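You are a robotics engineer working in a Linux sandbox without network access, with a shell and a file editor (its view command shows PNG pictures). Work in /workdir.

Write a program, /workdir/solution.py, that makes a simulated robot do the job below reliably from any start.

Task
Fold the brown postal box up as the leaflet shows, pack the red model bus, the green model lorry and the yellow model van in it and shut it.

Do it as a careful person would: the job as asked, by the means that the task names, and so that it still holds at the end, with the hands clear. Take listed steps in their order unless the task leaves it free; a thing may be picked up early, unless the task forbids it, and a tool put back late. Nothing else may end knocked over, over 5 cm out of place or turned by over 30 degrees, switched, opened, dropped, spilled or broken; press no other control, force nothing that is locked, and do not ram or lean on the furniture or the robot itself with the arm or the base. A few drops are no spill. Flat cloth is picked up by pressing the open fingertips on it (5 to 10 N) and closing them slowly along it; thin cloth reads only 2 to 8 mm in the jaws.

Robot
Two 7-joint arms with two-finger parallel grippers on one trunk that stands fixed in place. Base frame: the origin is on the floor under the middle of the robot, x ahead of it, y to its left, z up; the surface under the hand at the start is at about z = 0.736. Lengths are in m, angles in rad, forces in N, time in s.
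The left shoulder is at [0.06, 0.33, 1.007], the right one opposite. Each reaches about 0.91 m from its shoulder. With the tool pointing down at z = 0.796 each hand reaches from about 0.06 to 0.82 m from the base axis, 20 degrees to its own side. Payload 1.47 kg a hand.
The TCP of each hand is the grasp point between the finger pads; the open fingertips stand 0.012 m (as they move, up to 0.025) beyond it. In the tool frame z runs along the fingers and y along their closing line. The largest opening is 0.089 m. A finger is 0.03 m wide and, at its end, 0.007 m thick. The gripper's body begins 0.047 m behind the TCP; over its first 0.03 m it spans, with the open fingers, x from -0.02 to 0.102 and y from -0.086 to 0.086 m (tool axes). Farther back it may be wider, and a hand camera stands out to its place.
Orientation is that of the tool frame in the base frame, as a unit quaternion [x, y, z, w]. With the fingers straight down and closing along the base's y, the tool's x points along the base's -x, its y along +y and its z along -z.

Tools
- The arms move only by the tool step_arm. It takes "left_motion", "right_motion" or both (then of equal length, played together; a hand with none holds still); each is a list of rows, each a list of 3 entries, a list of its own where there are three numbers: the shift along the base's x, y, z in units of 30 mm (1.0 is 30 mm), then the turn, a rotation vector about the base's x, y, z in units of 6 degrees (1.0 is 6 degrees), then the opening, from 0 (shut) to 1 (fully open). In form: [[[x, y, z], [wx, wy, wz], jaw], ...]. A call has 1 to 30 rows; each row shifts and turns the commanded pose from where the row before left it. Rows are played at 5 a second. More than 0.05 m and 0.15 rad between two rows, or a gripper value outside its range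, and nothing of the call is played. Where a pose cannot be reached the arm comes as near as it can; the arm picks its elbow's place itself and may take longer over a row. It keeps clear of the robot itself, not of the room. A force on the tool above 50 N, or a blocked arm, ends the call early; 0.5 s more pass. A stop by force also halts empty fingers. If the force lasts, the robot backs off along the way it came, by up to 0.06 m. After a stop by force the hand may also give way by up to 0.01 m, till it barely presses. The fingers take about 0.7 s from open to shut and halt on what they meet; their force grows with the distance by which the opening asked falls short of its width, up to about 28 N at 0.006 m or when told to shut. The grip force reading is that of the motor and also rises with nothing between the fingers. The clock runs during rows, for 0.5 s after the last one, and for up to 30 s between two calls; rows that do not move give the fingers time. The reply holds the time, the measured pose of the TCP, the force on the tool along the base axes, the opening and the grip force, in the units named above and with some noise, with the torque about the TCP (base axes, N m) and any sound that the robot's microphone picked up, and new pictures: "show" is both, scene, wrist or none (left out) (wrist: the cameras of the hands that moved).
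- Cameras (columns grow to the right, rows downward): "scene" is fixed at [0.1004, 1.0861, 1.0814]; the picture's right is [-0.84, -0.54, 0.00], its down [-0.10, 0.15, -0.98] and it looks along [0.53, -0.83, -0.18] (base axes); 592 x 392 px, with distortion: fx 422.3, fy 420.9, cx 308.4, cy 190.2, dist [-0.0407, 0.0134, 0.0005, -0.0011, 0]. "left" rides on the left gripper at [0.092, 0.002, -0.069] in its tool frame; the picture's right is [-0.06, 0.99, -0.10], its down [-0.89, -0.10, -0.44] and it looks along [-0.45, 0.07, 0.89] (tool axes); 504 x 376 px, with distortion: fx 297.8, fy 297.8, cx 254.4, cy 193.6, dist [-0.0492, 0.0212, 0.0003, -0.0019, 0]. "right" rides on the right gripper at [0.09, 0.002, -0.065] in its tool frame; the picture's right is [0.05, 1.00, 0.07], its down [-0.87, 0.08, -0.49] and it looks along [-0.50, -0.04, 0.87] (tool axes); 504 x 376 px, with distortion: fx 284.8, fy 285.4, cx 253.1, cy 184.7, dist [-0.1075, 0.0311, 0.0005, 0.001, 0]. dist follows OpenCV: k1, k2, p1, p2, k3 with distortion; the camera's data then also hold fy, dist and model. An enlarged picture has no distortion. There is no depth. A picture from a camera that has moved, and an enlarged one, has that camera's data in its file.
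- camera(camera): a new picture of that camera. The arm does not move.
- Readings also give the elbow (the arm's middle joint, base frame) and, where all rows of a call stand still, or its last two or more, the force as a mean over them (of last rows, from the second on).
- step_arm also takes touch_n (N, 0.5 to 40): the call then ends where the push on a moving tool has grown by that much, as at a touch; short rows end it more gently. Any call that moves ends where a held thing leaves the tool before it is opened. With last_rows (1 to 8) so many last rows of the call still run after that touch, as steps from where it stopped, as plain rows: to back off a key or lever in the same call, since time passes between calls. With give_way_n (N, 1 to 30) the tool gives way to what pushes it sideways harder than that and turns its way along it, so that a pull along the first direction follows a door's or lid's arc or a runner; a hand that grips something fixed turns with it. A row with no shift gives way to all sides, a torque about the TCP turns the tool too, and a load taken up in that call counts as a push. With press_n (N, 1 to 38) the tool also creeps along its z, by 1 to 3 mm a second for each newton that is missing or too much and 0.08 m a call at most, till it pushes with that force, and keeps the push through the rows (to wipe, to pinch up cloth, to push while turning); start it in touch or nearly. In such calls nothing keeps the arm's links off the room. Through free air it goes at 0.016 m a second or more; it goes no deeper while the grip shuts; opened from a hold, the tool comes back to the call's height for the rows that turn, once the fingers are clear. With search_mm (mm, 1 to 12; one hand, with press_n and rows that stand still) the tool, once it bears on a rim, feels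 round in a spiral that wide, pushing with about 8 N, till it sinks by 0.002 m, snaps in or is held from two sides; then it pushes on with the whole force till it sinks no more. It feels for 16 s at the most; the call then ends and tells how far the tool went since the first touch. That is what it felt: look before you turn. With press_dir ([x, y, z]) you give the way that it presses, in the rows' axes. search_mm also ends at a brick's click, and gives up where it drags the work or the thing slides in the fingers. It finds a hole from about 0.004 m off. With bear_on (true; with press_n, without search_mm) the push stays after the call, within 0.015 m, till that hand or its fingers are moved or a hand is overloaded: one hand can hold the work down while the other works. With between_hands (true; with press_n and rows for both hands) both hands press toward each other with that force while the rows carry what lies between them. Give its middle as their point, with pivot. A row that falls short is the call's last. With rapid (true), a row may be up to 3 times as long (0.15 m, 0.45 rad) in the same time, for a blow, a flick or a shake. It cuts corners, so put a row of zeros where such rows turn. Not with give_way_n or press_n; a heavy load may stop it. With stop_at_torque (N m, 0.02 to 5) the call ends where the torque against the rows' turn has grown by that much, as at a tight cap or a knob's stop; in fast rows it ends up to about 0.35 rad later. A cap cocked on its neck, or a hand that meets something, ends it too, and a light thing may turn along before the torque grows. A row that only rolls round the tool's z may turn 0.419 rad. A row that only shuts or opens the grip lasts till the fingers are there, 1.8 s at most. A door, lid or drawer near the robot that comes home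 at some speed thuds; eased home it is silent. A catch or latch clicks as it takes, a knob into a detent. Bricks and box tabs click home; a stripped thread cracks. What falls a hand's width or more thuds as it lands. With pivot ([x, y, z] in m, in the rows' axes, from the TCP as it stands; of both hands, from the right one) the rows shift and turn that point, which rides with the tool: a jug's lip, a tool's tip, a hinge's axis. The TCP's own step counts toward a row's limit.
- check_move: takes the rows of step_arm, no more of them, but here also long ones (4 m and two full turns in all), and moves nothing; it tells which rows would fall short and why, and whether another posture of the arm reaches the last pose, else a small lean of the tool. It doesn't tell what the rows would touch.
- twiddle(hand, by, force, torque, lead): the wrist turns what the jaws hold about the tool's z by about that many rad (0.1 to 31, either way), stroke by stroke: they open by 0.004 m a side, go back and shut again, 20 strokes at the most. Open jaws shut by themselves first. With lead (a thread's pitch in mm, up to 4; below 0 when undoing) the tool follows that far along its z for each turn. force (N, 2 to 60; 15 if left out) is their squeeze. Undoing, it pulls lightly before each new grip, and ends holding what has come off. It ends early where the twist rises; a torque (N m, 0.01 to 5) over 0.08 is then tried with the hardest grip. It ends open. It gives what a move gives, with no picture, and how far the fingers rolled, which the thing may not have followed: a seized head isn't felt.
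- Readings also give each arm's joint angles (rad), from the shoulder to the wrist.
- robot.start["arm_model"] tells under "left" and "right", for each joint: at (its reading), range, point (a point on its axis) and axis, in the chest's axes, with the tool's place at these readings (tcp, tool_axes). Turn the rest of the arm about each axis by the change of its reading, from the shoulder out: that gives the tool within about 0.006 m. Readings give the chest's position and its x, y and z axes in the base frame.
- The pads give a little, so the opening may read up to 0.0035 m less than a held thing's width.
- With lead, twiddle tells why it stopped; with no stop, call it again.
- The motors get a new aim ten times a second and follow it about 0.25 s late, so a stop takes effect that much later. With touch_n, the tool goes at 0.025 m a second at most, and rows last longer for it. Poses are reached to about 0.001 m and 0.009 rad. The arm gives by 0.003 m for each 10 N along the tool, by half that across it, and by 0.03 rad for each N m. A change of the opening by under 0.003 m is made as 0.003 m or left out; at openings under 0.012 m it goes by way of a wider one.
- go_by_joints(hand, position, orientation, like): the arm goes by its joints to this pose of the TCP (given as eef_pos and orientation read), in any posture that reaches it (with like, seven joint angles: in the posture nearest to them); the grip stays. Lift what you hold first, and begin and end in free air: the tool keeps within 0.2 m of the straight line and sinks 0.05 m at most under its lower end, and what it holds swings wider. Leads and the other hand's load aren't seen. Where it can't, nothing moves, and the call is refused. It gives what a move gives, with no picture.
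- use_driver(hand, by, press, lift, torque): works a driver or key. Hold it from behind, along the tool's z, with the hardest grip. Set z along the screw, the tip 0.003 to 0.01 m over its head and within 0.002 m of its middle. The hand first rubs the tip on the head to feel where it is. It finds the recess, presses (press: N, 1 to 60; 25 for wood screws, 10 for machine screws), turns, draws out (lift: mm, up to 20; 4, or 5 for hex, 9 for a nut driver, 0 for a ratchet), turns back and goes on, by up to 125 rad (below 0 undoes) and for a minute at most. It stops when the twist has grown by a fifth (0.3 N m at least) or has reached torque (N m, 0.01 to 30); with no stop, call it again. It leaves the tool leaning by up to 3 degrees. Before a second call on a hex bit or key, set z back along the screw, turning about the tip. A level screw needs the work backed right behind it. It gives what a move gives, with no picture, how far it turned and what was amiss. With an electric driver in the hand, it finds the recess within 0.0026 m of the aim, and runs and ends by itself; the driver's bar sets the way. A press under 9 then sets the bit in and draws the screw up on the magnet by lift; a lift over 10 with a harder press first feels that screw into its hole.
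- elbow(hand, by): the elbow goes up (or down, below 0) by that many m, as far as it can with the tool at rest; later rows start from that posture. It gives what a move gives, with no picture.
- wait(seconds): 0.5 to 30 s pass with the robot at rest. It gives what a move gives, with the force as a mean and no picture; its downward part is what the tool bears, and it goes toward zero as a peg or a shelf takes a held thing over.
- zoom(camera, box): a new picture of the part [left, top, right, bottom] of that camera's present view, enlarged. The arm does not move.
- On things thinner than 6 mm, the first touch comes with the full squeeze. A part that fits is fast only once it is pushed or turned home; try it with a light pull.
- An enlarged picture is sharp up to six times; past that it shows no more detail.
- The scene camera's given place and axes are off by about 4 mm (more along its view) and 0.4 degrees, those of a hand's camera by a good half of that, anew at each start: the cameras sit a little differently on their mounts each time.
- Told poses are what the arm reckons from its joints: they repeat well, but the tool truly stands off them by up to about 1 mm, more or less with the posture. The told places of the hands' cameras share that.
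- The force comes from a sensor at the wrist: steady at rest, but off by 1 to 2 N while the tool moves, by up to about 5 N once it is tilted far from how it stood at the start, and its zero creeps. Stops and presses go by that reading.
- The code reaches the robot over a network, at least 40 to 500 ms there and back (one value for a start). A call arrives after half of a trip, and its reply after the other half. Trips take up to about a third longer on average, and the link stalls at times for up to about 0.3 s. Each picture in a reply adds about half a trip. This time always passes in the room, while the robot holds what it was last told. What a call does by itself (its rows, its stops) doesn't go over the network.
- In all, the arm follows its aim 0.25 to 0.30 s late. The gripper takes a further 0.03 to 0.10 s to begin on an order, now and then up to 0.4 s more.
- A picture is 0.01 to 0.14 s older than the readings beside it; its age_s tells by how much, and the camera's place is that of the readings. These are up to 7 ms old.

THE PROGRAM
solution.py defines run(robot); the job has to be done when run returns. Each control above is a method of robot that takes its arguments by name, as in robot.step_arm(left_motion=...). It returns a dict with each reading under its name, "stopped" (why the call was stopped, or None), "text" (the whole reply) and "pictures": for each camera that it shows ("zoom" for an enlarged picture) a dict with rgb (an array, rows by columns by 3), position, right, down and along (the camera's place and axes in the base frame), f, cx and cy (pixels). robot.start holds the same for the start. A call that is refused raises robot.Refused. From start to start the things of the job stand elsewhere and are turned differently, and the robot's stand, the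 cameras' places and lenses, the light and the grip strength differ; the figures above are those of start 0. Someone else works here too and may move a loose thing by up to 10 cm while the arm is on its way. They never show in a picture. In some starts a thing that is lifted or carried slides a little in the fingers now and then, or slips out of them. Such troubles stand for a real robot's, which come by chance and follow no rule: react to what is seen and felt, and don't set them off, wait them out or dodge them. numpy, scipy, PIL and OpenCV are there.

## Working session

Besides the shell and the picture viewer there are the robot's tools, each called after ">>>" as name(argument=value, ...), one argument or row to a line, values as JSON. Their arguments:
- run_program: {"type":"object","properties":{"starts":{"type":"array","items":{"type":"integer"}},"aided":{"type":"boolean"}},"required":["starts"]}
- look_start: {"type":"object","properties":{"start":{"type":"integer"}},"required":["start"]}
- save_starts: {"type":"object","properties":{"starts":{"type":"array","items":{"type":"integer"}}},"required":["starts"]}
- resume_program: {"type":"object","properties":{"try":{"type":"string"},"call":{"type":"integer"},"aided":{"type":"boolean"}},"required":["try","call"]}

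Start 0 reads:
clock: 0.0
left_eef_pos: [0.4193, 0.1959, 1.0624]
left_orientation: [0.0, 1.0, 0.0, 0.0]
left_ft_force: [0.0, 0.0, 0.0]
left_moment: [0.0, 0.0, 0.0]
left_width: 0.0888
left_gripper_force: 0.0
left_joint angles: [1.257, -0.461, -0.719, 2.084, -0.3, 1.422, -2.505]
left_elbow: [0.0639, 0.431, 1.2869]
right_eef_pos: [0.4701, -0.2748, 0.9727]
right_orientation: [0.0, 1.0, 0.0, 0.0]
right_ft_force: [0.0, 0.0, 0.0]
right_moment: [0.0, 0.0, 0.0]
right_width: 0.0888
right_gripper_force: 0.0
right_joint angles: [1.545, -0.646, -1.182, 2.187, -0.618, 1.292, -2.501]
right_elbow: [0.1049, -0.4921, 1.253]
chest position: [-0.0, 0.0001, 1.0073]
chest axes: [[1.0, 0.0001, 0.0], [-0.0001, 1.0, 0.0], [0.0, 0.0, 1.0]]
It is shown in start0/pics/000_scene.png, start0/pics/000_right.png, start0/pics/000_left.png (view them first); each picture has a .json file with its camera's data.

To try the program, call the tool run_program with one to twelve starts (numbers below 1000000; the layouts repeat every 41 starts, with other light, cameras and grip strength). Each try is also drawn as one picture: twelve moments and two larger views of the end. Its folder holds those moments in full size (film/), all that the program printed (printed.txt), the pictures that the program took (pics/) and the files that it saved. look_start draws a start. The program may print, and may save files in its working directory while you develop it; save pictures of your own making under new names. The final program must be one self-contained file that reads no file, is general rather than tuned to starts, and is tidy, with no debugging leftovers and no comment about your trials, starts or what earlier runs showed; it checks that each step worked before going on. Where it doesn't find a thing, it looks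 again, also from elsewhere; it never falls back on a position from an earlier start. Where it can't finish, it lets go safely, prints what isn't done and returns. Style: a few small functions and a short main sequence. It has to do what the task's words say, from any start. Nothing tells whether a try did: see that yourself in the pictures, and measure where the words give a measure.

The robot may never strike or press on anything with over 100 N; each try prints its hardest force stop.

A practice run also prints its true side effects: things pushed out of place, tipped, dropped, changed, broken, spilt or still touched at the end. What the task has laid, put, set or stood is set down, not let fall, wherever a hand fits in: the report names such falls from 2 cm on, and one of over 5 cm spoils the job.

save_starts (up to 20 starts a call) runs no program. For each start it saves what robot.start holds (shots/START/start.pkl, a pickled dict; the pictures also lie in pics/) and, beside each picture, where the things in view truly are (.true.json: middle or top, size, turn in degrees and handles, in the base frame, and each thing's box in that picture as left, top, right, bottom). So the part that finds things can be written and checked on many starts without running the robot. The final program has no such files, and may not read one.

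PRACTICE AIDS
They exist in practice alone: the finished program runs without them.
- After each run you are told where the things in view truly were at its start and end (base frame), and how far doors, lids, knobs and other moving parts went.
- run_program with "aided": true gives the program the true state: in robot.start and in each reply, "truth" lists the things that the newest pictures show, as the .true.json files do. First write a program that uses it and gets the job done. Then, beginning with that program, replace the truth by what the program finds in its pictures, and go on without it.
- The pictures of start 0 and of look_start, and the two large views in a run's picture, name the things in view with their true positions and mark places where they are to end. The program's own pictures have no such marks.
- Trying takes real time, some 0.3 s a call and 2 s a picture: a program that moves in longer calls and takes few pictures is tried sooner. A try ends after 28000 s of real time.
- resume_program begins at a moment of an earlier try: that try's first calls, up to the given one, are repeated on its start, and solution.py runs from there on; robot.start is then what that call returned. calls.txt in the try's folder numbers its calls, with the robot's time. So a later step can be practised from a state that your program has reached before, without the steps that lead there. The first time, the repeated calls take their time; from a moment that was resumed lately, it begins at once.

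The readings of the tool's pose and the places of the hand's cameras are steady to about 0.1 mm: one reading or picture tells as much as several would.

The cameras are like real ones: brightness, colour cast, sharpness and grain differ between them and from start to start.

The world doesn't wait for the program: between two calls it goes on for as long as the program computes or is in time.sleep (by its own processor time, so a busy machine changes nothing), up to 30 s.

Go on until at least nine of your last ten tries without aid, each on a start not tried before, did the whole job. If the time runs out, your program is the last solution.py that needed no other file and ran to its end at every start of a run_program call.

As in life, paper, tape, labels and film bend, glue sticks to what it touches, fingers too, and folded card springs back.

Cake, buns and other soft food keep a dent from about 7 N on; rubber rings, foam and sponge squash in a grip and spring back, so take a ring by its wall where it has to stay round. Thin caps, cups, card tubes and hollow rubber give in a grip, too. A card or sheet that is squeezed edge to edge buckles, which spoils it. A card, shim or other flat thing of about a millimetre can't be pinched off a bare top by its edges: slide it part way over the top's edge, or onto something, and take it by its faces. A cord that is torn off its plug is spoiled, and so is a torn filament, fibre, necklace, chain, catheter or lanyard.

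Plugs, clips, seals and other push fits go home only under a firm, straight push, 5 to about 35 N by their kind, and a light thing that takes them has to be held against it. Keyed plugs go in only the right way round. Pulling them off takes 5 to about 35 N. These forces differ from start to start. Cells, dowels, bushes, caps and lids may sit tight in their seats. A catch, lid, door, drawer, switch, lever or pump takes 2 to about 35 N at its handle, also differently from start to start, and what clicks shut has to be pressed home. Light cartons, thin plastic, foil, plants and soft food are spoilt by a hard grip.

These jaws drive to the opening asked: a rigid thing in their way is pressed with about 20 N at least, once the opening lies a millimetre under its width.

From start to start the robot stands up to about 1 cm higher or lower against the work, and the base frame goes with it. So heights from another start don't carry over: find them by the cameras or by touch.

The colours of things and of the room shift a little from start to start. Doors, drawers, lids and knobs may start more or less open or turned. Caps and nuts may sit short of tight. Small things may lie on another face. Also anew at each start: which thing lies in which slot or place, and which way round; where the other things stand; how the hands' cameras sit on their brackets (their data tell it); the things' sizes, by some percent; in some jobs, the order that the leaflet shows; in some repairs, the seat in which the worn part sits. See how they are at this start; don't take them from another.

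```bash
cd /workdir && ls -laR . | head -50 && cat start0/pics/*.json; nproc; free -g; python3 -c "import cv2, scipy, numpy; print(cv2.__version__, scipy.__version__, numpy.__version__)"
```

```text
.:
total 16
drwxr-xr-x  4 agent agent 4096 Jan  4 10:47 .
drwxr-xr-x 22 root  root  4096 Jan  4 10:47 ..
drwxr-xr-x  2 agent agent 4096 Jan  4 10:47 pics
drwxr-xr-x  3 agent agent 4096 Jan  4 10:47 start0

./pics:
total 8
drwxr-xr-x 2 agent agent 4096 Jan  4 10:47 .
drwxr-xr-x 4 agent agent 4096 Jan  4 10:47 ..

./start0:
total 12
drwxr-xr-x 3 agent agent 4096 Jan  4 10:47 .
drwxr-xr-x 4 agent agent 4096 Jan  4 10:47 ..
drwxr-xr-x 2 agent agent 4096 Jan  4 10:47 pics

./start0/pics:
total 864
drwxr-xr-x 2 agent agent   4096 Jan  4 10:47 .
drwxr-xr-x 3 agent agent   4096 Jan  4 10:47 ..
-rw-r--r-- 1 agent agent    276 Jan  1  1970 000_left.json
-rw-r--r-- 1 agent agent 255857 Jan  1  1970 000_left.png
-rw-r--r-- 1 agent agent    277 Jan  1  1970 000_right.json
-rw-r--r-- 1 agent agent 271150 Jan  1  1970 000_right.png
-rw-r--r-- 1 agent agent    277 Jan  1  1970 000_scene.json
-rw-r--r-- 1 agent agent 329836 Jan  1  1970 000_scene.png
{"position": [0.3259, 0.1988, 1.1327], "right": [0.0554, 0.9933, 0.1015], "down": [0.8928, -0.0948, 0.4403], "along": [0.4469, 0.0662, -0.8921], "f": 297.8, "cx": 254.4, "cy": 193.6, "fy": 297.8, "dist": [-0.0492, 0.0212, 0.0003, -0.0019, 0], "model": "radial", "age_s": 0.04}{"position": [0.3809, -0.2721, 1.0378], "right": [-0.055, 0.9958, -0.0737], "down": [0.8667, 0.0843, 0.4917], "along": [0.4958, -0.0369, -0.8677], "f": 284.8, "cx": 253.1, "cy": 184.7, "fy": 285.4, "dist": [-0.1075, 0.0311, 0.0005, 0.001, 0], "model": "radial", "age_s": 0.024}{"position": [0.1004, 1.0861, 1.0814], "right": [-0.8401, -0.5424, 0.0], "down": [-0.0992, 0.1537, -0.9831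], "along": [0.5332, -0.826, -0.1829], "f": 422.3, "cx": 308.4, "cy": 190.2, "fy": 420.9, "dist": [-0.0407, 0.0134, 0.0005, -0.0011, 0], "model": "radial", "age_s": 0.116}2
               total        used        free      shared  buff/cache   available
Mem:               3           0           3           0           0           3
Swap:              0           0           0
4.12.0 1.16.1 2.3.5
```

View /workdir/start0/pics/000_scene.png

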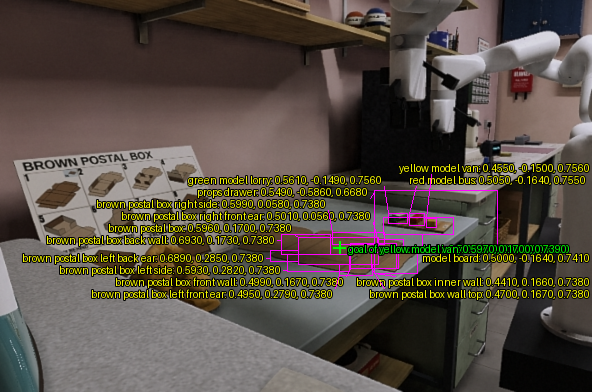

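View /workdir/start0/pics/000_right.png

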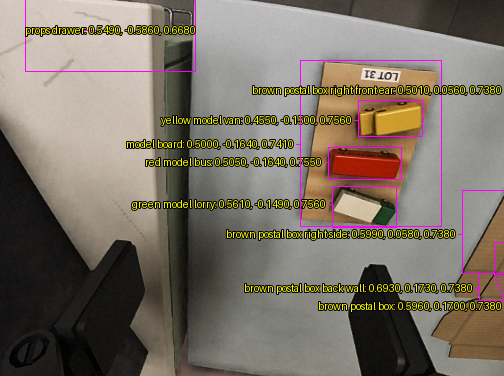

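View /workdir/start0/pics/000_left.png

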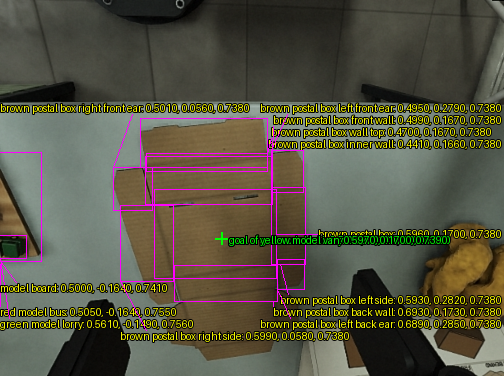

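>>> save_starts(
  starts=[0,1,2,3,4,5,6,7,8,9,10,11,12,13,14,15,16,17,18,19],
)

```text
shots/0: start.pkl, pics/000_scene.true.json, pics/000_right.true.json, pics/000_left.true.json
shots/1: start.pkl, pics/000_scene.true.json, pics/000_right.true.json, pics/000_left.true.json
shots/2: start.pkl, pics/000_scene.true.json, pics/000_right.true.json, pics/000_left.true.json
shots/3: start.pkl, pics/000_scene.true.json, pics/000_right.true.json, pics/000_left.true.json
shots/4: start.pkl, pics/000_scene.true.json, pics/000_right.true.json, pics/000_left.true.json
shots/5: start.pkl, pics/000_scene.true.json, pics/000_right.true.json, pics/000_left.true.json
shots/6: start.pkl, pics/000_scene.true.json, pics/000_right.true.json, pics/000_left.true.json
shots/7: start.pkl, pics/000_scene.true.json, pics/000_right.true.json, pics/000_left.true.json
shots/8: start.pkl, pics/000_scene.true.json, pics/000_right.true.json, pics/000_left.true.json
shots/9: start.pkl, pics/000_scene.true.json, pics/000_right.true.json, pics/000_left.true.json
shots/10: start.pkl, pics/000_scene.true.json, pics/000_right.true.json, pics/000_left.true.json
shots/11: start.pkl, pics/000_scene.true.json, pics/000_right.true.json, pics/000_left.true.json
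shots/12: start.pkl, pics/000_scene.true.json, pics/000_right.true.json, pics/000_left.true.json
shots/13: start.pkl, pics/000_scene.true.json, pics/000_right.true.json, pics/000_left.true.json
shots/14: start.pkl, pics/000_scene.true.json, pics/000_right.true.json, pics/000_left.true.json
shots/15: start.pkl, pics/000_scene.true.json, pics/000_right.true.json, pics/000_left.true.json
shots/16: start.pkl, pics/000_scene.true.json, pics/000_right.true.json, pics/000_left.true.json
shots/17: start.pkl, pics/000_scene.true.json, pics/000_right.true.json, pics/000_left.true.json
shots/18: start.pkl, pics/000_scene.true.json, pics/000_right.true.json, pics/000_left.true.json
shots/19: start.pkl, pics/000_scene.true.json, pics/000_right.true.json, pics/000_left.true.json
```

```bash
cd /workdir && ls shots/0 shots/0/pics; python3 -c "
import json,pickle
for c in ['scene','left']:
    d=json.load(open(f'shots/0/pics/000_{c}.true.json'))
    print(type(d))
    for k in d: print(k, d[k] if isinstance(d,dict) else '')
s=pickle.load(open('shots/0/start.pkl','rb'))
for k,v in s.items():
    if k!='pictures': print(k,v)
for k,v in s['pictures'].items():
    print(k,{a:b for a,b in v.items() if a!='rgb'})
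"
```

```text
shots/0:
pics
start.pkl

shots/0/pics:
000_left.json
000_left.png
000_left.true.json
000_right.json
000_right.png
000_right.true.json
000_scene.json
000_scene.png
000_scene.true.json
<class 'dict'>
time_s 0.0
things [{'name': 'brown postal box', 'centre': [0.596, 0.17, 0.738], 'size': [0.173, 0.143, 0.003], 'yaw': -88.0, 'tilt': 0, 'foot_top_z': [0.736, 0.739], 'box': [298, 237, 378, 264]}, {'name': 'red model bus', 'centre': [0.505, -0.164, 0.755], 'size': [0.072, 0.025, 0.021], 'yaw': -89.0, 'tilt': 0, 'foot_top_z': [0.745, 0.766], 'box': [409, 213, 424, 225]}, {'name': 'brown postal box inside', 'top': [0.597, 0.17, 0.739], 'size': [0.146, 0.106], 'yaw': -88.0}, {'name': 'green model lorry', 'centre': [0.561, -0.149, 0.756], 'size': [0.072, 0.027, 0.022], 'yaw': 75.0, 'tilt': 0, 'foot_top_z': [0.745, 0.766], 'box': [388, 213, 407, 223]}, {'name': 'yellow model van', 'centre': [0.455, -0.15, 0.756], 'size': [0.057, 0.025, 0.022], 'yaw': -73.0, 'tilt': 0, 'foot_top_z': [0.745, 0.767], 'box': [426, 218, 436, 227]}, {'name': 'model board', 'centre': [0.5, -0.164, 0.741], 'size': [0.114, 0.189, 0.008], 'yaw': -89.0, 'tilt': 0, 'foot_top_z': [0.736, 0.745], 'box': [383, 217, 453, 234]}, {'name': 'brown postal box inner wall', 'centre': [0.441, 0.166, 0.738], 'handles': [[0.424, 0.165, 0.738]], 'moves': 'turns', 'axis': [-0.03, 1.0, 0.0], 'pivot': [0.466, 0.167, 0.738], 'now': -0.0, 'shut_open': [90.0, 0.0], 'box': [374, 248, 417, 273]}, {'name': 'brown postal box wall top', 'centre': [0.47, 0.167, 0.738], 'moves': 'turns', 'axis': [-0.03, 1.0, 0.0], 'pivot': [0.473, 0.167, 0.738], 'now': -0.0, 'shut_open': [90.0, 0.0], 'box': [371, 247, 398, 268]}, {'name': 'brown postal box front wall', 'centre': [0.499, 0.167, 0.738], 'moves': 'turns', 'axis': [-0.03, 1.0,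 0.0], 'pivot': [0.524, 0.168, 0.738], 'now': -0.0, 'shut_open': [90.0, 0.0], 'box': [350, 243, 396, 268]}, {'name': 'brown postal box left front ear', 'centre': [0.495, 0.279, 0.738], 'handles': [[0.473, 0.269, 0.738]], 'moves': 'turns', 'axis': [-0.03, 1.0, 0.0], 'pivot': [0.525, 0.281, 0.738], 'now': -0.0, 'shut_open': [90.0, 0.0], 'box': [339, 264, 372, 275]}, {'name': 'brown postal box right front ear', 'centre': [0.501, 0.056, 0.738], 'handles': [[0.479, 0.059, 0.738]], 'moves': 'turns', 'axis': [-0.03, 1.0, 0.0], 'pivot': [0.531, 0.056, 0.738], 'now': -0.0, 'shut_open': [90.0, 0.0], 'box': [377, 239, 403, 248]}, {'name': 'brown postal box left side', 'centre': [0.593, 0.282, 0.738], 'moves': 'turns', 'axis': [1.0, 0.03, 0.0], 'pivot': [0.593, 0.257, 0.738], 'now': -0.0, 'shut_open': [90.0, 0.0], 'box': [287, 254, 349, 271]}, {'name': 'brown postal box right side', 'centre': [0.599, 0.058, 0.738], 'moves': 'turns', 'axis': [-1.0, -0.03, 0.0], 'pivot': [0.598, 0.084, 0.738], 'now': -0.0, 'shut_open': [90.0, 0.0], 'box': [332, 232, 384, 244]}, {'name': 'brown postal box back wall', 'centre': [0.693, 0.173, 0.738], 'moves': 'turns', 'axis': [0.03, -1.0, 0.0], 'pivot': [0.667, 0.172, 0.738], 'now': -0.0, 'shut_open': [90.0, 0.0], 'box': [281, 234, 330, 254]}, {'name': 'brown postal box left back ear', 'centre': [0.689, 0.285, 0.738], 'handles': [[0.712, 0.275, 0.738]], 'moves': 'turns', 'axis': [0.03, -1.0, 0.0], 'pivot': [0.661, 0.285, 0.738], 'now': 0.0, 'shut_open': [90.0, 0.0], 'box': [270, 250, 298, 261]}, {'name': 'props drawer', 'centre': [0.549, -0.586, 0.668], 'handles': [[0.349, -0.572, 0.678]], 'moves': 'slides', 'axis': [-1.0, 0.07, 0.0], 'now': 0.0, 'shut_open': [0.0, 0.328], 'box': [374, 190, 497, 252]}]
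<class 'dict'>
time_s 0.0
things [{'name': 'brown postal box', 'centre': [0.596, 0.17, 0.738], 'size': [0.173, 0.143, 0.003], 'yaw': -88.0, 'tilt': 0, 'foot_top_z': [0.736, 0.739], 'box': [154, 189, 276, 278]}, {'name': 'red model bus', 'centre': [0.505, -0.164, 0.755], 'size': [0.072, 0.025, 0.021], 'yaw': -89.0, 'tilt': 0, 'foot_top_z': [0.745, 0.766], 'box': [-8, 202, -1, 220]}, {'name': 'brown postal box inside', 'top': [0.597, 0.17, 0.739], 'size': [0.146, 0.106], 'yaw': -88.0}, {'name': 'green model lorry', 'centre': [0.561, -0.149, 0.756], 'size': [0.072, 0.027, 0.022], 'yaw': 75.0, 'tilt': 0, 'foot_top_z': [0.745, 0.766], 'box': [-8, 235, 26, 258]}, {'name': 'yellow model van', 'centre': [0.455, -0.15, 0.756], 'size': [0.057, 0.025, 0.022], 'yaw': -73.0, 'tilt': 0, 'foot_top_z': [0.745, 0.767]}, {'name': 'model board', 'centre': [0.5, -0.164, 0.741], 'size': [0.114, 0.189, 0.008], 'yaw': -89.0, 'tilt': 0, 'foot_top_z': [0.736, 0.745], 'box': [-8, 152, 41, 261]}, {'name': 'brown postal box inner wall', 'centre': [0.441, 0.166, 0.738], 'handles': [[0.424, 0.165, 0.738]], 'moves': 'turns', 'axis': [-0.03, 1.0, 0.0], 'pivot': [0.466, 0.167, 0.738], 'now': -0.0, 'shut_open': [90.0, 0.0], 'box': [140, 118, 267, 167]}, {'name': 'brown postal box wall top', 'centre': [0.47, 0.167, 0.738], 'moves': 'turns', 'axis': [-0.03, 1.0, 0.0], 'pivot': [0.473, 0.167, 0.738], 'now': -0.0, 'shut_open': [90.0, 0.0], 'box': [146, 153, 267, 171]}, {'name': 'brown postal box front wall', 'centre': [0.499, 0.167, 0.738], 'moves': 'turns', 'axis': [-0.03, 1.0, 0.0], 'pivot': [0.524, 0.168, 0.738], 'now': -0.0, 'shut_open': [90.0, 0.0], 'box': [145, 156, 272, 204]}, {'name': 'brown postal box left front ear', 'centre': [0.495, 0.279, 0.738], 'handles': [[0.473, 0.269, 0.738]], 'moves': 'turns',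 'axis': [-0.03, 1.0, 0.0], 'pivot': [0.525, 0.281, 0.738], 'now': -0.0, 'shut_open': [90.0, 0.0], 'box': [271, 150, 303, 192]}, {'name': 'brown postal box right front ear', 'centre': [0.501, 0.056, 0.738], 'handles': [[0.479, 0.059, 0.738]], 'moves': 'turns', 'axis': [-0.03, 1.0, 0.0], 'pivot': [0.531, 0.056, 0.738], 'now': -0.0, 'shut_open': [90.0, 0.0], 'box': [113, 167, 152, 210]}, {'name': 'brown postal box left side', 'centre': [0.593, 0.282, 0.738], 'moves': 'turns', 'axis': [1.0, 0.03, 0.0], 'pivot': [0.593, 0.257, 0.738], 'now': -0.0, 'shut_open': [90.0, 0.0], 'box': [271, 187, 305, 264]}, {'name': 'brown postal box right side', 'centre': [0.599, 0.058, 0.738], 'moves': 'turns', 'axis': [-1.0, -0.03, 0.0], 'pivot': [0.598, 0.084, 0.738], 'now': -0.0, 'shut_open': [90.0, 0.0], 'box': [120, 205, 173, 281]}, {'name': 'brown postal box back wall', 'centre': [0.693, 0.173, 0.738], 'moves': 'turns', 'axis': [0.03, -1.0, 0.0], 'pivot': [0.667, 0.172, 0.738], 'now': -0.0, 'shut_open': [90.0, 0.0], 'box': [174, 265, 277, 301]}, {'name': 'brown postal box left back ear', 'centre': [0.689, 0.285, 0.738], 'handles': [[0.712, 0.275, 0.738]], 'moves': 'turns', 'axis': [0.03, -1.0, 0.0], 'pivot': [0.661, 0.285, 0.738], 'now': 0.0, 'shut_open': [90.0, 0.0], 'box': [277, 259, 304, 289]}, {'name': 'props drawer', 'centre': [0.549, -0.586, 0.668], 'handles': [[0.349, -0.572, 0.678]], 'moves': 'slides', 'axis': [-1.0, 0.07, 0.0], 'now': 0.0, 'shut_open': [0.0, 0.328]}]
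stopped None
text clock: 0.0
left_eef_pos: [0.4193, 0.1959, 1.0624]
left_orientation: [0.0, 1.0, 0.0, 0.0]
left_ft_force: [0.0, 0.0, 0.0]
left_moment: [0.0, 0.0, 0.0]
left_width: 0.0888
left_gripper_force: 0.0
left_joint angles: [1.257, -0.461, -0.719, 2.084, -0.3, 1.422, -2.505]
left_elbow: [0.0639, 0.431, 1.2869]
right_eef_pos: [0.4701, -0.2748, 0.9727]
right_orientation: [0.0, 1.0, 0.0, 0.0]
right_ft_force: [0.0, 0.0, 0.0]
right_moment: [0.0, 0.0, 0.0]
right_width: 0.0888
right_gripper_force: 0.0
right_joint angles: [1.545, -0.646, -1.182, 2.187, -0.618, 1.292, -2.501]
right_elbow: [0.1049, -0.4921, 1.253]
chest position: [-0.0, 0.0001, 1.0073]
chest axes: [[1.0, 0.0001, 0.0], [-0.0001, 1.0, 0.0], [0.0, 0.0, 1.0]]
clock 0.0
left_eef_pos [0.4193, 0.1959, 1.0624]
left_orientation [0.0, 1.0, 0.0, 0.0]
left_ft_force [0.0, 0.0, 0.0]
left_moment [0.0, 0.0, 0.0]
left_width 0.0888
left_gripper_force 0.0
left_joint angles [1.257, -0.461, -0.719, 2.084, -0.3, 1.422, -2.505]
left_elbow [0.0639, 0.431, 1.2869]
right_eef_pos [0.4701, -0.2748, 0.9727]
right_orientation [0.0, 1.0, 0.0, 0.0]
right_ft_force [0.0, 0.0, 0.0]
right_moment [0.0, 0.0, 0.0]
right_width 0.0888
right_gripper_force 0.0
right_joint angles [1.545, -0.646, -1.182, 2.187, -0.618, 1.292, -2.501]
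right_elbow [0.1049, -0.4921, 1.253]
chest position [-0.0, 0.0001, 1.0073]
chest axes [[1.0, 0.0001, 0.0], [-0.0001, 1.0, 0.0], [0.0, 0.0, 1.0]]
arm_model {'left': {'at': [1.25699, -0.46024, -0.71908, 2.0841, -0.30037, 1.42192, -2.50367], 'range': [[-3.05433, 3.05433], [-2.02458, 2.05949], [-3.05433, 3.05433], [-0.05236, 3.15905], [-3.05433, 3.05433], [-1.65806, 3.10669], [-3.05433, 3.05433]], 'point': [[0.06, 0.33, 0.0], [0.06, 0.33, 0.0], [0.0198, 0.4538, 0.2625], [0.0636, 0.4308, 0.2801], [0.3582, 0.2409, 0.3023], [0.3582, 0.2409, 0.3023], [0.4192, 0.1957, 0.2052]], 'axis': [[0.0, 0.0, -1.0], [0.9512, 0.3086, 0.0], [0.1371, -0.4225, -0.896], [0.5336, 0.7935, -0.2925], [-0.7943, 0.589, 0.1489], [0.5957, 0.8032, 0.0], [0.0004, -0.0004, 1.0]], 'slides': [False, False, False, False, False, False, False], 'tcp': [0.4191, 0.1957, 0.0554], 'tool_axes': [[-1.0, 0.0002, 0.0004], [0.0002, 1.0, 0.0004], [-0.0004, 0.0004, -1.0]]}, 'right': {'at': [1.54514, -0.64542, -1.18229, 2.1862, -0.6182, 1.29224, -2.50053], 'range': [[-3.05433, 3.05433], [-2.02458, 2.05949], [-3.05433, 3.05433], [-0.05236, 3.15905], [-3.05433, 3.05433], [-1.65806, 3.10669], [-3.05433, 3.05433]], 'point': [[0.06, -0.33, 0.0], [0.06, -0.33, 0.0], [0.0555, -0.5062, 0.234], [0.1045, -0.4916, 0.246], [0.4092, -0.3202, 0.2125], [0.4092, -0.3202, 0.2125], [0.4701, -0.2748, 0.1155]], 'axis': [[0.0, 0.0, 1.0], [-0.9997, 0.0256, 0.0], [-0.0154, -0.6014, 0.7988], [-0.3598, 0.7487, 0.5568], [0.7706, 0.5749, -0.2751], [-0.5981, 0.8014, -0.0005], [0.0001, -0.0005, -1.0]], 'slides': [False, False, False, False, False, False, False], 'tcp': [0.4701, -0.2749, -0.0343], 'tool_axes': [[-1.0, -0.0001, -0.0001], [-0.0001, 1.0, -0.0005], [0.0001, -0.0005, -1.0]]}}
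scene {'position': array([0.1004, 1.0861, 1.0814]), 'right': array([-0.8401, -0.5424,  0.    ]), 'down': array([-0.0992,  0.1537, -0.9831]), 'along': array([ 0.5332, -0.826 , -0.1829]), 'f': 422.3, 'cx': 308.4, 'cy': 190.2, 'fy': 420.9, 'dist': array([-0.0407,  0.0134,  0.0005, -0.0011,  0.    ]), 'model': 'radial', 'age_s': 0.116}
right {'position': array([ 0.3809, -0.2721,  1.0378]), 'right': array([-0.055 ,  0.9958, -0.0737]), 'down': array([0.8667, 0.0843, 0.4917]), 'along': array([ 0.4958, -0.0369, -0.8677]), 'f': 284.8, 'cx': 253.1, 'cy': 184.7, 'fy': 285.4, 'dist': array([-0.1075,  0.0311,  0.0005,  0.001 ,  0.    ]), 'model': 'radial', 'age_s': 0.024}
left {'position': array([0.3259, 0.1988, 1.1327]), 'right': array([0.0554, 0.9933, 0.1015]), 'down': array([ 0.8928, -0.0948,  0.4403]), 'along': array([ 0.4469,  0.0662, -0.8921]), 'f': 297.8, 'cx': 254.4, 'cy': 193.6, 'fy': 297.8, 'dist': array([-0.0492,  0.0212,  0.0003, -0.0019,  0.    ]), 'model': 'radial', 'age_s': 0.04}
```

>>> save_starts(
  starts=[20,21,22,23,24,25,26,27,28,29,30,31,32,33,34,35,36,37,38,39],
)

```text
shots/20: start.pkl, pics/000_scene.true.json, pics/000_right.true.json, pics/000_left.true.json
shots/21: start.pkl, pics/000_scene.true.json, pics/000_right.true.json, pics/000_left.true.json
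shots/22: start.pkl, pics/000_scene.true.json, pics/000_right.true.json, pics/000_left.true.json
shots/23: start.pkl, pics/000_scene.true.json, pics/000_right.true.json, pics/000_left.true.json
shots/24: start.pkl, pics/000_scene.true.json, pics/000_right.true.json, pics/000_left.true.json
shots/25: start.pkl, pics/000_scene.true.json, pics/000_right.true.json, pics/000_left.true.json
shots/26: start.pkl, pics/000_scene.true.json, pics/000_right.true.json, pics/000_left.true.json
shots/27: start.pkl, pics/000_scene.true.json, pics/000_right.true.json, pics/000_left.true.json
shots/28: start.pkl, pics/000_scene.true.json, pics/000_right.true.json, pics/000_left.true.json
shots/29: start.pkl, pics/000_scene.true.json, pics/000_right.true.json, pics/000_left.true.json
shots/30: start.pkl, pics/000_scene.true.json, pics/000_right.true.json, pics/000_left.true.json
shots/31: start.pkl, pics/000_scene.true.json, pics/000_right.true.json, pics/000_left.true.json
shots/32: start.pkl, pics/000_scene.true.json, pics/000_right.true.json, pics/000_left.true.json
shots/33: start.pkl, pics/000_scene.true.json, pics/000_right.true.json, pics/000_left.true.json
shots/34: start.pkl, pics/000_scene.true.json, pics/000_right.true.json, pics/000_left.true.json
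shots/35: start.pkl, pics/000_scene.true.json, pics/000_right.true.json, pics/000_left.true.json
shots/36: start.pkl, pics/000_scene.true.json, pics/000_right.true.json, pics/000_left.true.json
shots/37: start.pkl, pics/000_scene.true.json, pics/000_right.true.json, pics/000_left.true.json
shots/38: start.pkl, pics/000_scene.true.json, pics/000_right.true.json, pics/000_left.true.json
shots/39: start.pkl, pics/000_scene.true.json, pics/000_right.true.json, pics/000_left.true.json
```

```bash
cd /workdir && mkdir -p tmp && cat > tmp/mont.py <<'E'
import sys,cv2,numpy as np
def mont(files,out,cols=3,scale=1.0):
    ims=[cv2.imread(f) if isinstance(f,str) else f for f in files]
    h=max(i.shape[0] for i in ims);w=max(i.shape[1] for i in ims)
    rows=(len(ims)+cols-1)//cols
    M=np.zeros((rows*h,cols*w,3),np.uint8)
    for k,i in enumerate(ims):
        M[(k//cols)*h:(k//cols)*h+i.shape[0],(k%cols)*w:(k%cols)*w+i.shape[1]]=i
    if scale!=1: M=cv2.resize(M,None,fx=scale,fy=scale,interpolation=cv2.INTER_AREA if scale<1 else cv2.INTER_CUBIC)
    cv2.imwrite(out,M)
if __name__=='__main__':
    mont(sys.argv[4:],sys.argv[1],int(sys.argv[2]),float(sys.argv[3]))
E
python3 tmp/mont.py tmp/a.png 3 1 shots/{0,1,2,3,4,5,6,7,8}/pics/000_left.png
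python3 tmp/mont.py tmp/b.png 3 1 shots/{0,1,2,3,4,5,6,7,8}/pics/000_scene.png
python3 - <<'E'
import json,pickle
for s in range(40):
    T={}
    for c in ['scene','left','right']:
        for t in json.load(open(f'shots/{s}/pics/000_{c}.true.json'))['things']: T[t['name']]=t
    st=pickle.load(open(f'shots/{s}/start.pkl','rb'))
    b=T['brown postal box'];m=T['model board']
    print(s,b['centre'],b['size'],b['yaw'],T['brown postal box inside']['size'],'|',m['centre'][:2],m['yaw'],'|',len(T), [round(x,2) for x in st['left_eef_pos']+st['right_eef_pos']])
names=set()
for s in range(40):
    for c in ['scene','left','right']:
        for t in json.load(open(f'shots/{s}/pics/000_{c}.true.json'))['things']: names.add(t['name'])
print(sorted(names))
E
```

```text
0 [0.596, 0.17, 0.738] [0.173, 0.143, 0.003] -88.0 [0.146, 0.106] | [0.5, -0.164] -89.0 | 16 [0.42, 0.2, 1.06, 0.47, -0.27, 0.97]
1 [0.415, 0.256, 0.749] [0.173, 0.143, 0.003] -71.0 [0.146, 0.106] | [0.45, 0.0] -92.0 | 16 [0.43, 0.32, 1.06, 0.46, -0.06, 0.99]Traceback (most recent call last):
  File "<stdin>", line 7, in <module>
KeyError: 'model board'
```

View /workdir/tmp/a.png

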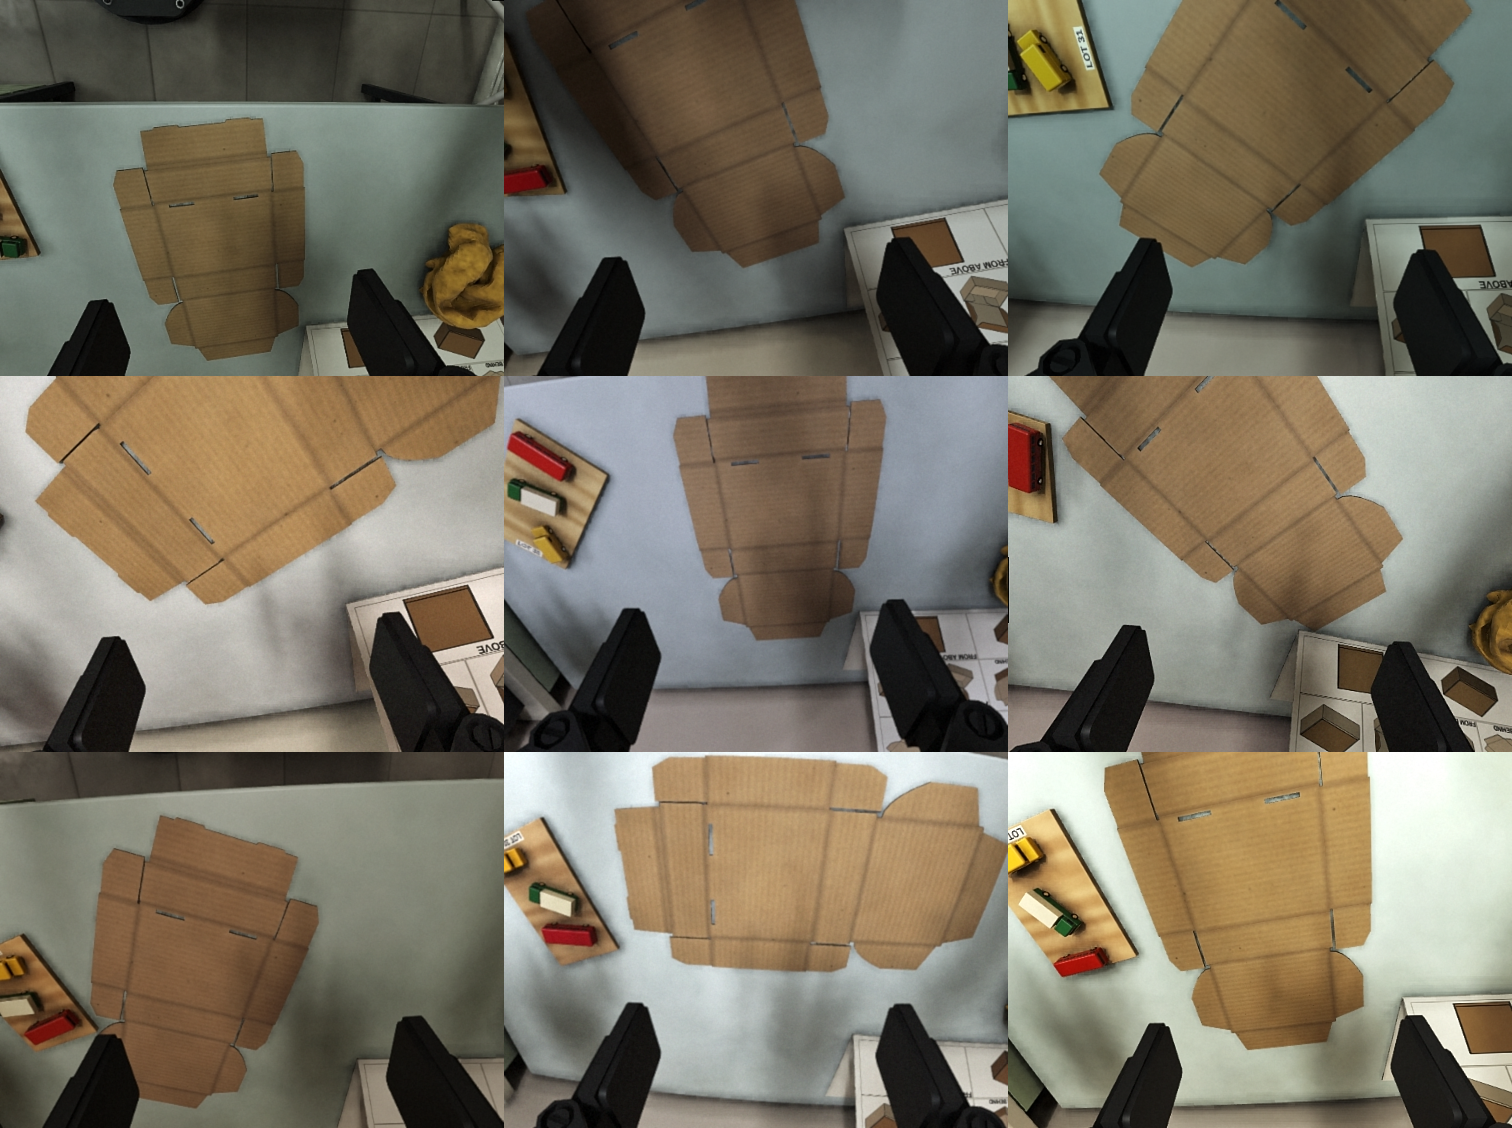

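View /workdir/tmp/b.png

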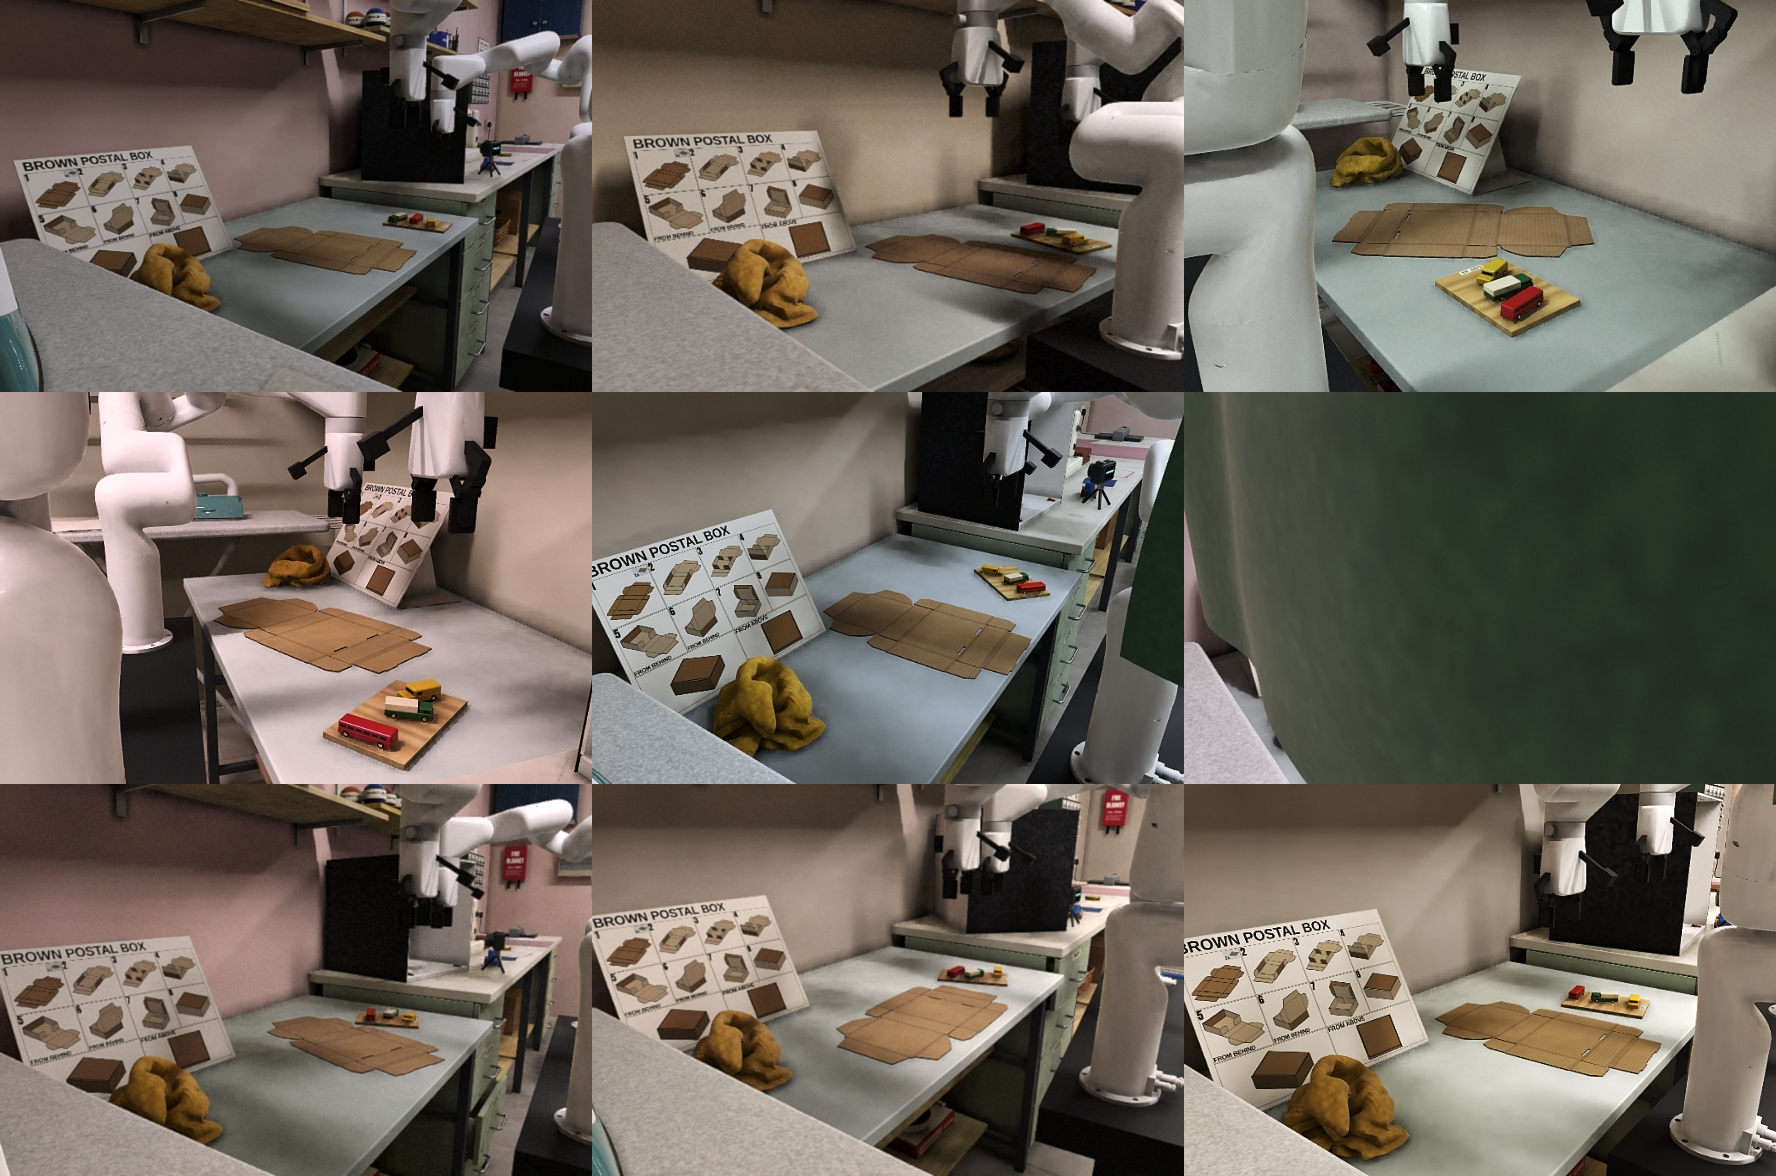

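```bash
cd /workdir && python3 - <<'E'
import json,pickle,numpy as np
names={}
for s in range(40):
    T={}
    for c in ['scene','left','right']:
        for t in json.load(open(f'shots/{s}/pics/000_{c}.true.json'))['things']: T[t['name']]=t; names[t['name']]=(s,t)
    st=pickle.load(open(f'shots/{s}/start.pkl','rb'))
    b=T['brown postal box'];m=T.get('model board',{'centre':[0,0],'yaw':0})
    fw=T.get('brown postal box front wall');bw=T.get('brown postal box back wall')
    d=np.array(bw['centre'])-b['centre'] if bw else np.array(b['centre'])-fw['centre']
    print(s,b['centre'],b['size'][:2],'back dir',round(np.degrees(np.arctan2(d[1],d[0]))),'|',m['centre'][:2],m['yaw'],'|',[T[n]['size'] for n in T if 'bus' in n], [round(x,2) for x in st['left_eef_pos']+st['right_eef_pos']])
print(sorted(names))
E
cat > solution.py <<'E'
import numpy as np
def run(robot):
    r=robot.zoom(camera='scene',box=[0,120,260,300])
    for b in ([0,150,110,225],[100,135,215,210],[5,205,120,280],[110,190,230,265],[60,240,260,330]):
        r=robot.zoom(camera='scene',box=b)
    print(robot.start.get('truth'))
    print([m for m in dir(robot)])
E
```

```text
0 [0.596, 0.17, 0.738] [0.173, 0.143] back dir 2 | [0.5, -0.164] -89.0 | [[0.072, 0.025, 0.021]] [0.42, 0.2, 1.06, 0.47, -0.27, 0.97]
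1 [0.415, 0.256, 0.749] [0.173, 0.143] back dir 19 | [0.45, 0.0] -92.0 | [[0.077, 0.027, 0.022]] [0.43, 0.32, 1.06, 0.46, -0.06, 0.99]
2 [0.458, 0.094, 0.742] [0.173, 0.143] back dir -39 | [0, 0] 0 | [[0.067, 0.023, 0.022]] [0.45, 0.09, 1.0, 0.5, -0.36, 1.06]
3 [0.434, 0.306, 0.738] [0.173, 0.143] back dir 121 | [0.429, -0.04] 129.0 | [[0.073, 0.025, 0.021]] [0.46, 0.33, 0.97, 0.46, -0.05, 1.02]
4 [0.47, 0.114, 0.745] [0.173, 0.143] back dir 2 | [0.449, -0.241] 50.0 | [[0.074, 0.026, 0.021]] [0.38, 0.08, 1.07, 0.54, -0.28, 0.98]
5 [0.415, 0.103, 0.74] [0.173, 0.143] back dir 43 | [0.431, -0.193] -13.0 | [[0.071, 0.025, 0.021]] [0.43, 0.17, 1.03, 0.54, -0.29, 1.01]
6 [0.549, 0.142, 0.737] [0.173, 0.143] back dir -21 | [0.585, -0.108] -72.0 | [[0.078, 0.027, 0.023]] [0.4, 0.22, 1.04, 0.46, -0.17, 1.02]
7 [0.469, 0.168, 0.747] [0.173, 0.143] back dir 86 | [0.489, -0.127] -74.0 | [[0.075, 0.026, 0.021]] [0.43, 0.17, 1.04, 0.45, -0.12, 1.01]
8 [0.414, 0.157, 0.747] [0.173, 0.143] back dir 7 | [0, 0] 0 | [[0.068, 0.023, 0.021]] [0.42, 0.19, 1.01, 0.37, -0.12, 1.07]
9 [0.463, 0.141, 0.747] [0.173, 0.143] back dir 98 | [0.445, -0.144] -84.0 | [[0.077, 0.027, 0.021]] [0.44, 0.14, 1.03, 0.43, -0.16, 1.01]
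10 [0.493, 0.104, 0.739] [0.173, 0.143] back dir 1 | [0.492, -0.129] -108.0 | [[0.075, 0.026, 0.023]] [0.37, 0.13, 1.08, 0.46, -0.28, 1.0]
11 [0.576, 0.028, 0.745] [0.173, 0.143] back dir 136 | [0.486, -0.247] 24.0 | [[0.07, 0.024, 0.021]] [0.39, 0.06, 1.09, 0.4, -0.23, 1.08]
12 [0.572, 0.149, 0.747] [0.173, 0.143] back dir -1 | [0.607, -0.118] 53.0 | [[0.067, 0.023, 0.021]] [0.44, 0.16, 1.04, 0.49, -0.22, 0.99]
13 [0.5, 0.122, 0.749] [0.173, 0.143] back dir 103 | [0.42, -0.184] -43.0 | [[0.074, 0.026, 0.024]] [0.43, 0.18, 1.07, 0.41, -0.22, 1.07]
14 [0.475, 0.155, 0.741] [0.173, 0.143] back dir -17 | [0.507, -0.212] 114.0 | [[0.076, 0.026, 0.021]] [0.43, 0.18, 1.03, 0.42, -0.2, 1.08]
15 [0.497, 0.066, 0.739] [0.173, 0.143] back dir -6 | [0.422, -0.162] -86.0 | [[0.077, 0.027, 0.024]] [0.45, 0.11, 1.01, 0.45, -0.23, 1.01]
16 [0.466, 0.165, 0.75] [0.173, 0.143] back dir 15 | [0.497, -0.102] 177.0 | [[0.076, 0.026, 0.022]] [0.41, 0.22, 1.04, 0.37, -0.13, 1.08]
17 [0.419, 0.15, 0.741] [0.173, 0.143] back dir 11 | [0.473, -0.087] 106.0 | [[0.076, 0.026, 0.021]] [0.42, 0.19, 1.02, 0.43, -0.17, 1.05]
18 [0.518, 0.186, 0.738] [0.173, 0.143] back dir -76 | [0.442, -0.164] -140.0 | [[0.07, 0.024, 0.021]] [0.5, 0.2, 0.99, 0.44, -0.14, 1.0]
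19 [0.401, 0.238, 0.742] [0.173, 0.143] back dir 96 | [0.4, -0.031] -98.0 | [[0.078, 0.027, 0.023]] [0.4, 0.23, 1.05, 0.38, -0.09, 1.06]
20 [0.451, 0.075, 0.738] [0.173, 0.143] back dir 22 | [0.576, -0.267] 41.0 | [[0.076, 0.026, 0.023]] [0.46, 0.08, 1.02, 0.5, -0.38, 0.99]
21 [0.402, 0.159, 0.751] [0.173, 0.143] back dir 15 | [0.407, -0.157] -7.0 | [[0.074, 0.026, 0.021]] [0.42, 0.19, 1.04, 0.44, -0.13, 1.04]
22 [0.403, 0.198, 0.75] [0.173, 0.143] back dir 99 | [0.404, -0.14] -44.0 | [[0.068, 0.024, 0.021]] [0.42, 0.2, 1.09, 0.43, -0.16, 1.0]
23 [0.481, 0.114, 0.747] [0.173, 0.143] back dir -37 | [0.423, -0.249] 121.0 | [[0.075, 0.026, 0.023]] [0.5, 0.12, 0.99, 0.47, -0.28, 0.99]
24 [0.572, 0.155, 0.735] [0.173, 0.143] back dir 3 | [0.489, -0.154] 90.0 | [[0.07, 0.024, 0.023]] [0.41, 0.21, 1.08, 0.43, -0.18, 1.01]
25 [0.473, 0.108, 0.745] [0.173, 0.143] back dir 4 | [0.432, -0.26] 0.0 | [[0.07, 0.024, 0.02]] [0.44, 0.15, 1.06, 0.42, -0.33, 1.0]
26 [0.467, 0.098, 0.747] [0.173, 0.143] back dir 112 | [0.408, -0.183] 55.0 | [[0.072, 0.025, 0.021]] [0.37, 0.12, 1.08, 0.38, -0.27, 1.09]
27 [0.502, 0.291, 0.748] [0.173, 0.143] back dir -36 | [0.386, -0.09] 90.0 | [[0.073, 0.025, 0.02]] [0.39, 0.24, 1.05, 0.45, -0.1, 1.05]
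28 [0.407, 0.159, 0.735] [0.173, 0.143] back dir 62 | [0.429, -0.12] -110.0 | [[0.067, 0.023, 0.021]] [0.46, 0.2, 1.01, 0.41, -0.21, 1.04]
29 [0.437, 0.216, 0.733] [0.173, 0.143] back dir 1 | [0.38, -0.091] -119.0 | [[0.071, 0.025, 0.022]] [0.45, 0.26, 1.03, 0.44, -0.13, 1.05]
30 [0.459, 0.19, 0.747] [0.173, 0.143] back dir -32 | [0.404, -0.121] 2.0 | [[0.071, 0.025, 0.022]] [0.39, 0.25, 1.09, 0.44, -0.13, 1.01]
31 [0.387, 0.222, 0.75] [0.173, 0.143] back dir 86 | [0.405, -0.114] -134.0 | [[0.069, 0.024, 0.021]] [0.42, 0.2, 1.03, 0.44, -0.14, 1.0]
32 [0.431, 0.184, 0.751] [0.173, 0.143] back dir 90 | [0, 0] 0 | [[0.075, 0.026, 0.02]] [0.45, 0.28, 1.01, 0.38, -0.1, 1.09]
33 [0.466, 0.03, 0.745] [0.173, 0.143] back dir 26 | [0, 0] 0 | [[0.075, 0.026, 0.022]] [0.46, 0.04, 1.01, 0.44, -0.39, 1.07]
34 [0.533, 0.051, 0.735] [0.173, 0.143] back dir 135 | [0, 0] 0 | [[0.078, 0.027, 0.024]] [0.45, 0.08, 0.97, 0.49, -0.35, 1.04]
35 [0.495, 0.128, 0.738] [0.173, 0.143] back dir 150 | [0.351, -0.199] -46.0 | [[0.07, 0.024, 0.021]] [0.44, 0.14, 0.99, 0.42, -0.28, 1.03]
36 [0.586, 0.148, 0.744] [0.173, 0.143] back dir 125 | [0, 0] 0 | [[0.068, 0.024, 0.021]] [0.46, 0.24, 0.99, 0.42, -0.18, 1.08]
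37 [0.433, 0.159, 0.749] [0.173, 0.143] back dir 30 | [0.412, -0.166] 106.0 | [[0.067, 0.023, 0.023]] [0.41, 0.21, 1.09, 0.43, -0.18, 1.05]
38 [0.514, 0.033, 0.734] [0.173, 0.143] back dir -32 | [0.432, -0.237] 146.0 | [[0.072, 0.025, 0.02]] [0.39, 0.05, 1.08, 0.3, -0.25, 0.97]
39 [0.502, -0.038, 0.746] [0.173, 0.143] back dir -51 | [0.412, -0.284] 64.0 | [[0.068, 0.024, 0.023]] [0.46, 0.01, 1.02, 0.41, -0.38, 1.06]
['brown postal box', 'brown postal box back wall', 'brown postal box front wall', 'brown postal box inner wall', 'brown postal box inside', 'brown postal box left back ear', 'brown postal box left front ear', 'brown postal box left lid wing', 'brown postal box left side', 'brown postal box lid', 'brown postal box lid flap', 'brown postal box right back ear', 'brown postal box right front ear', 'brown postal box right lid wing', 'brown postal box right side', 'brown postal box wall top', 'green model lorry', 'light tent light switch', 'model board', 'props drawer', 'red model bus', 'yellow model van']
```

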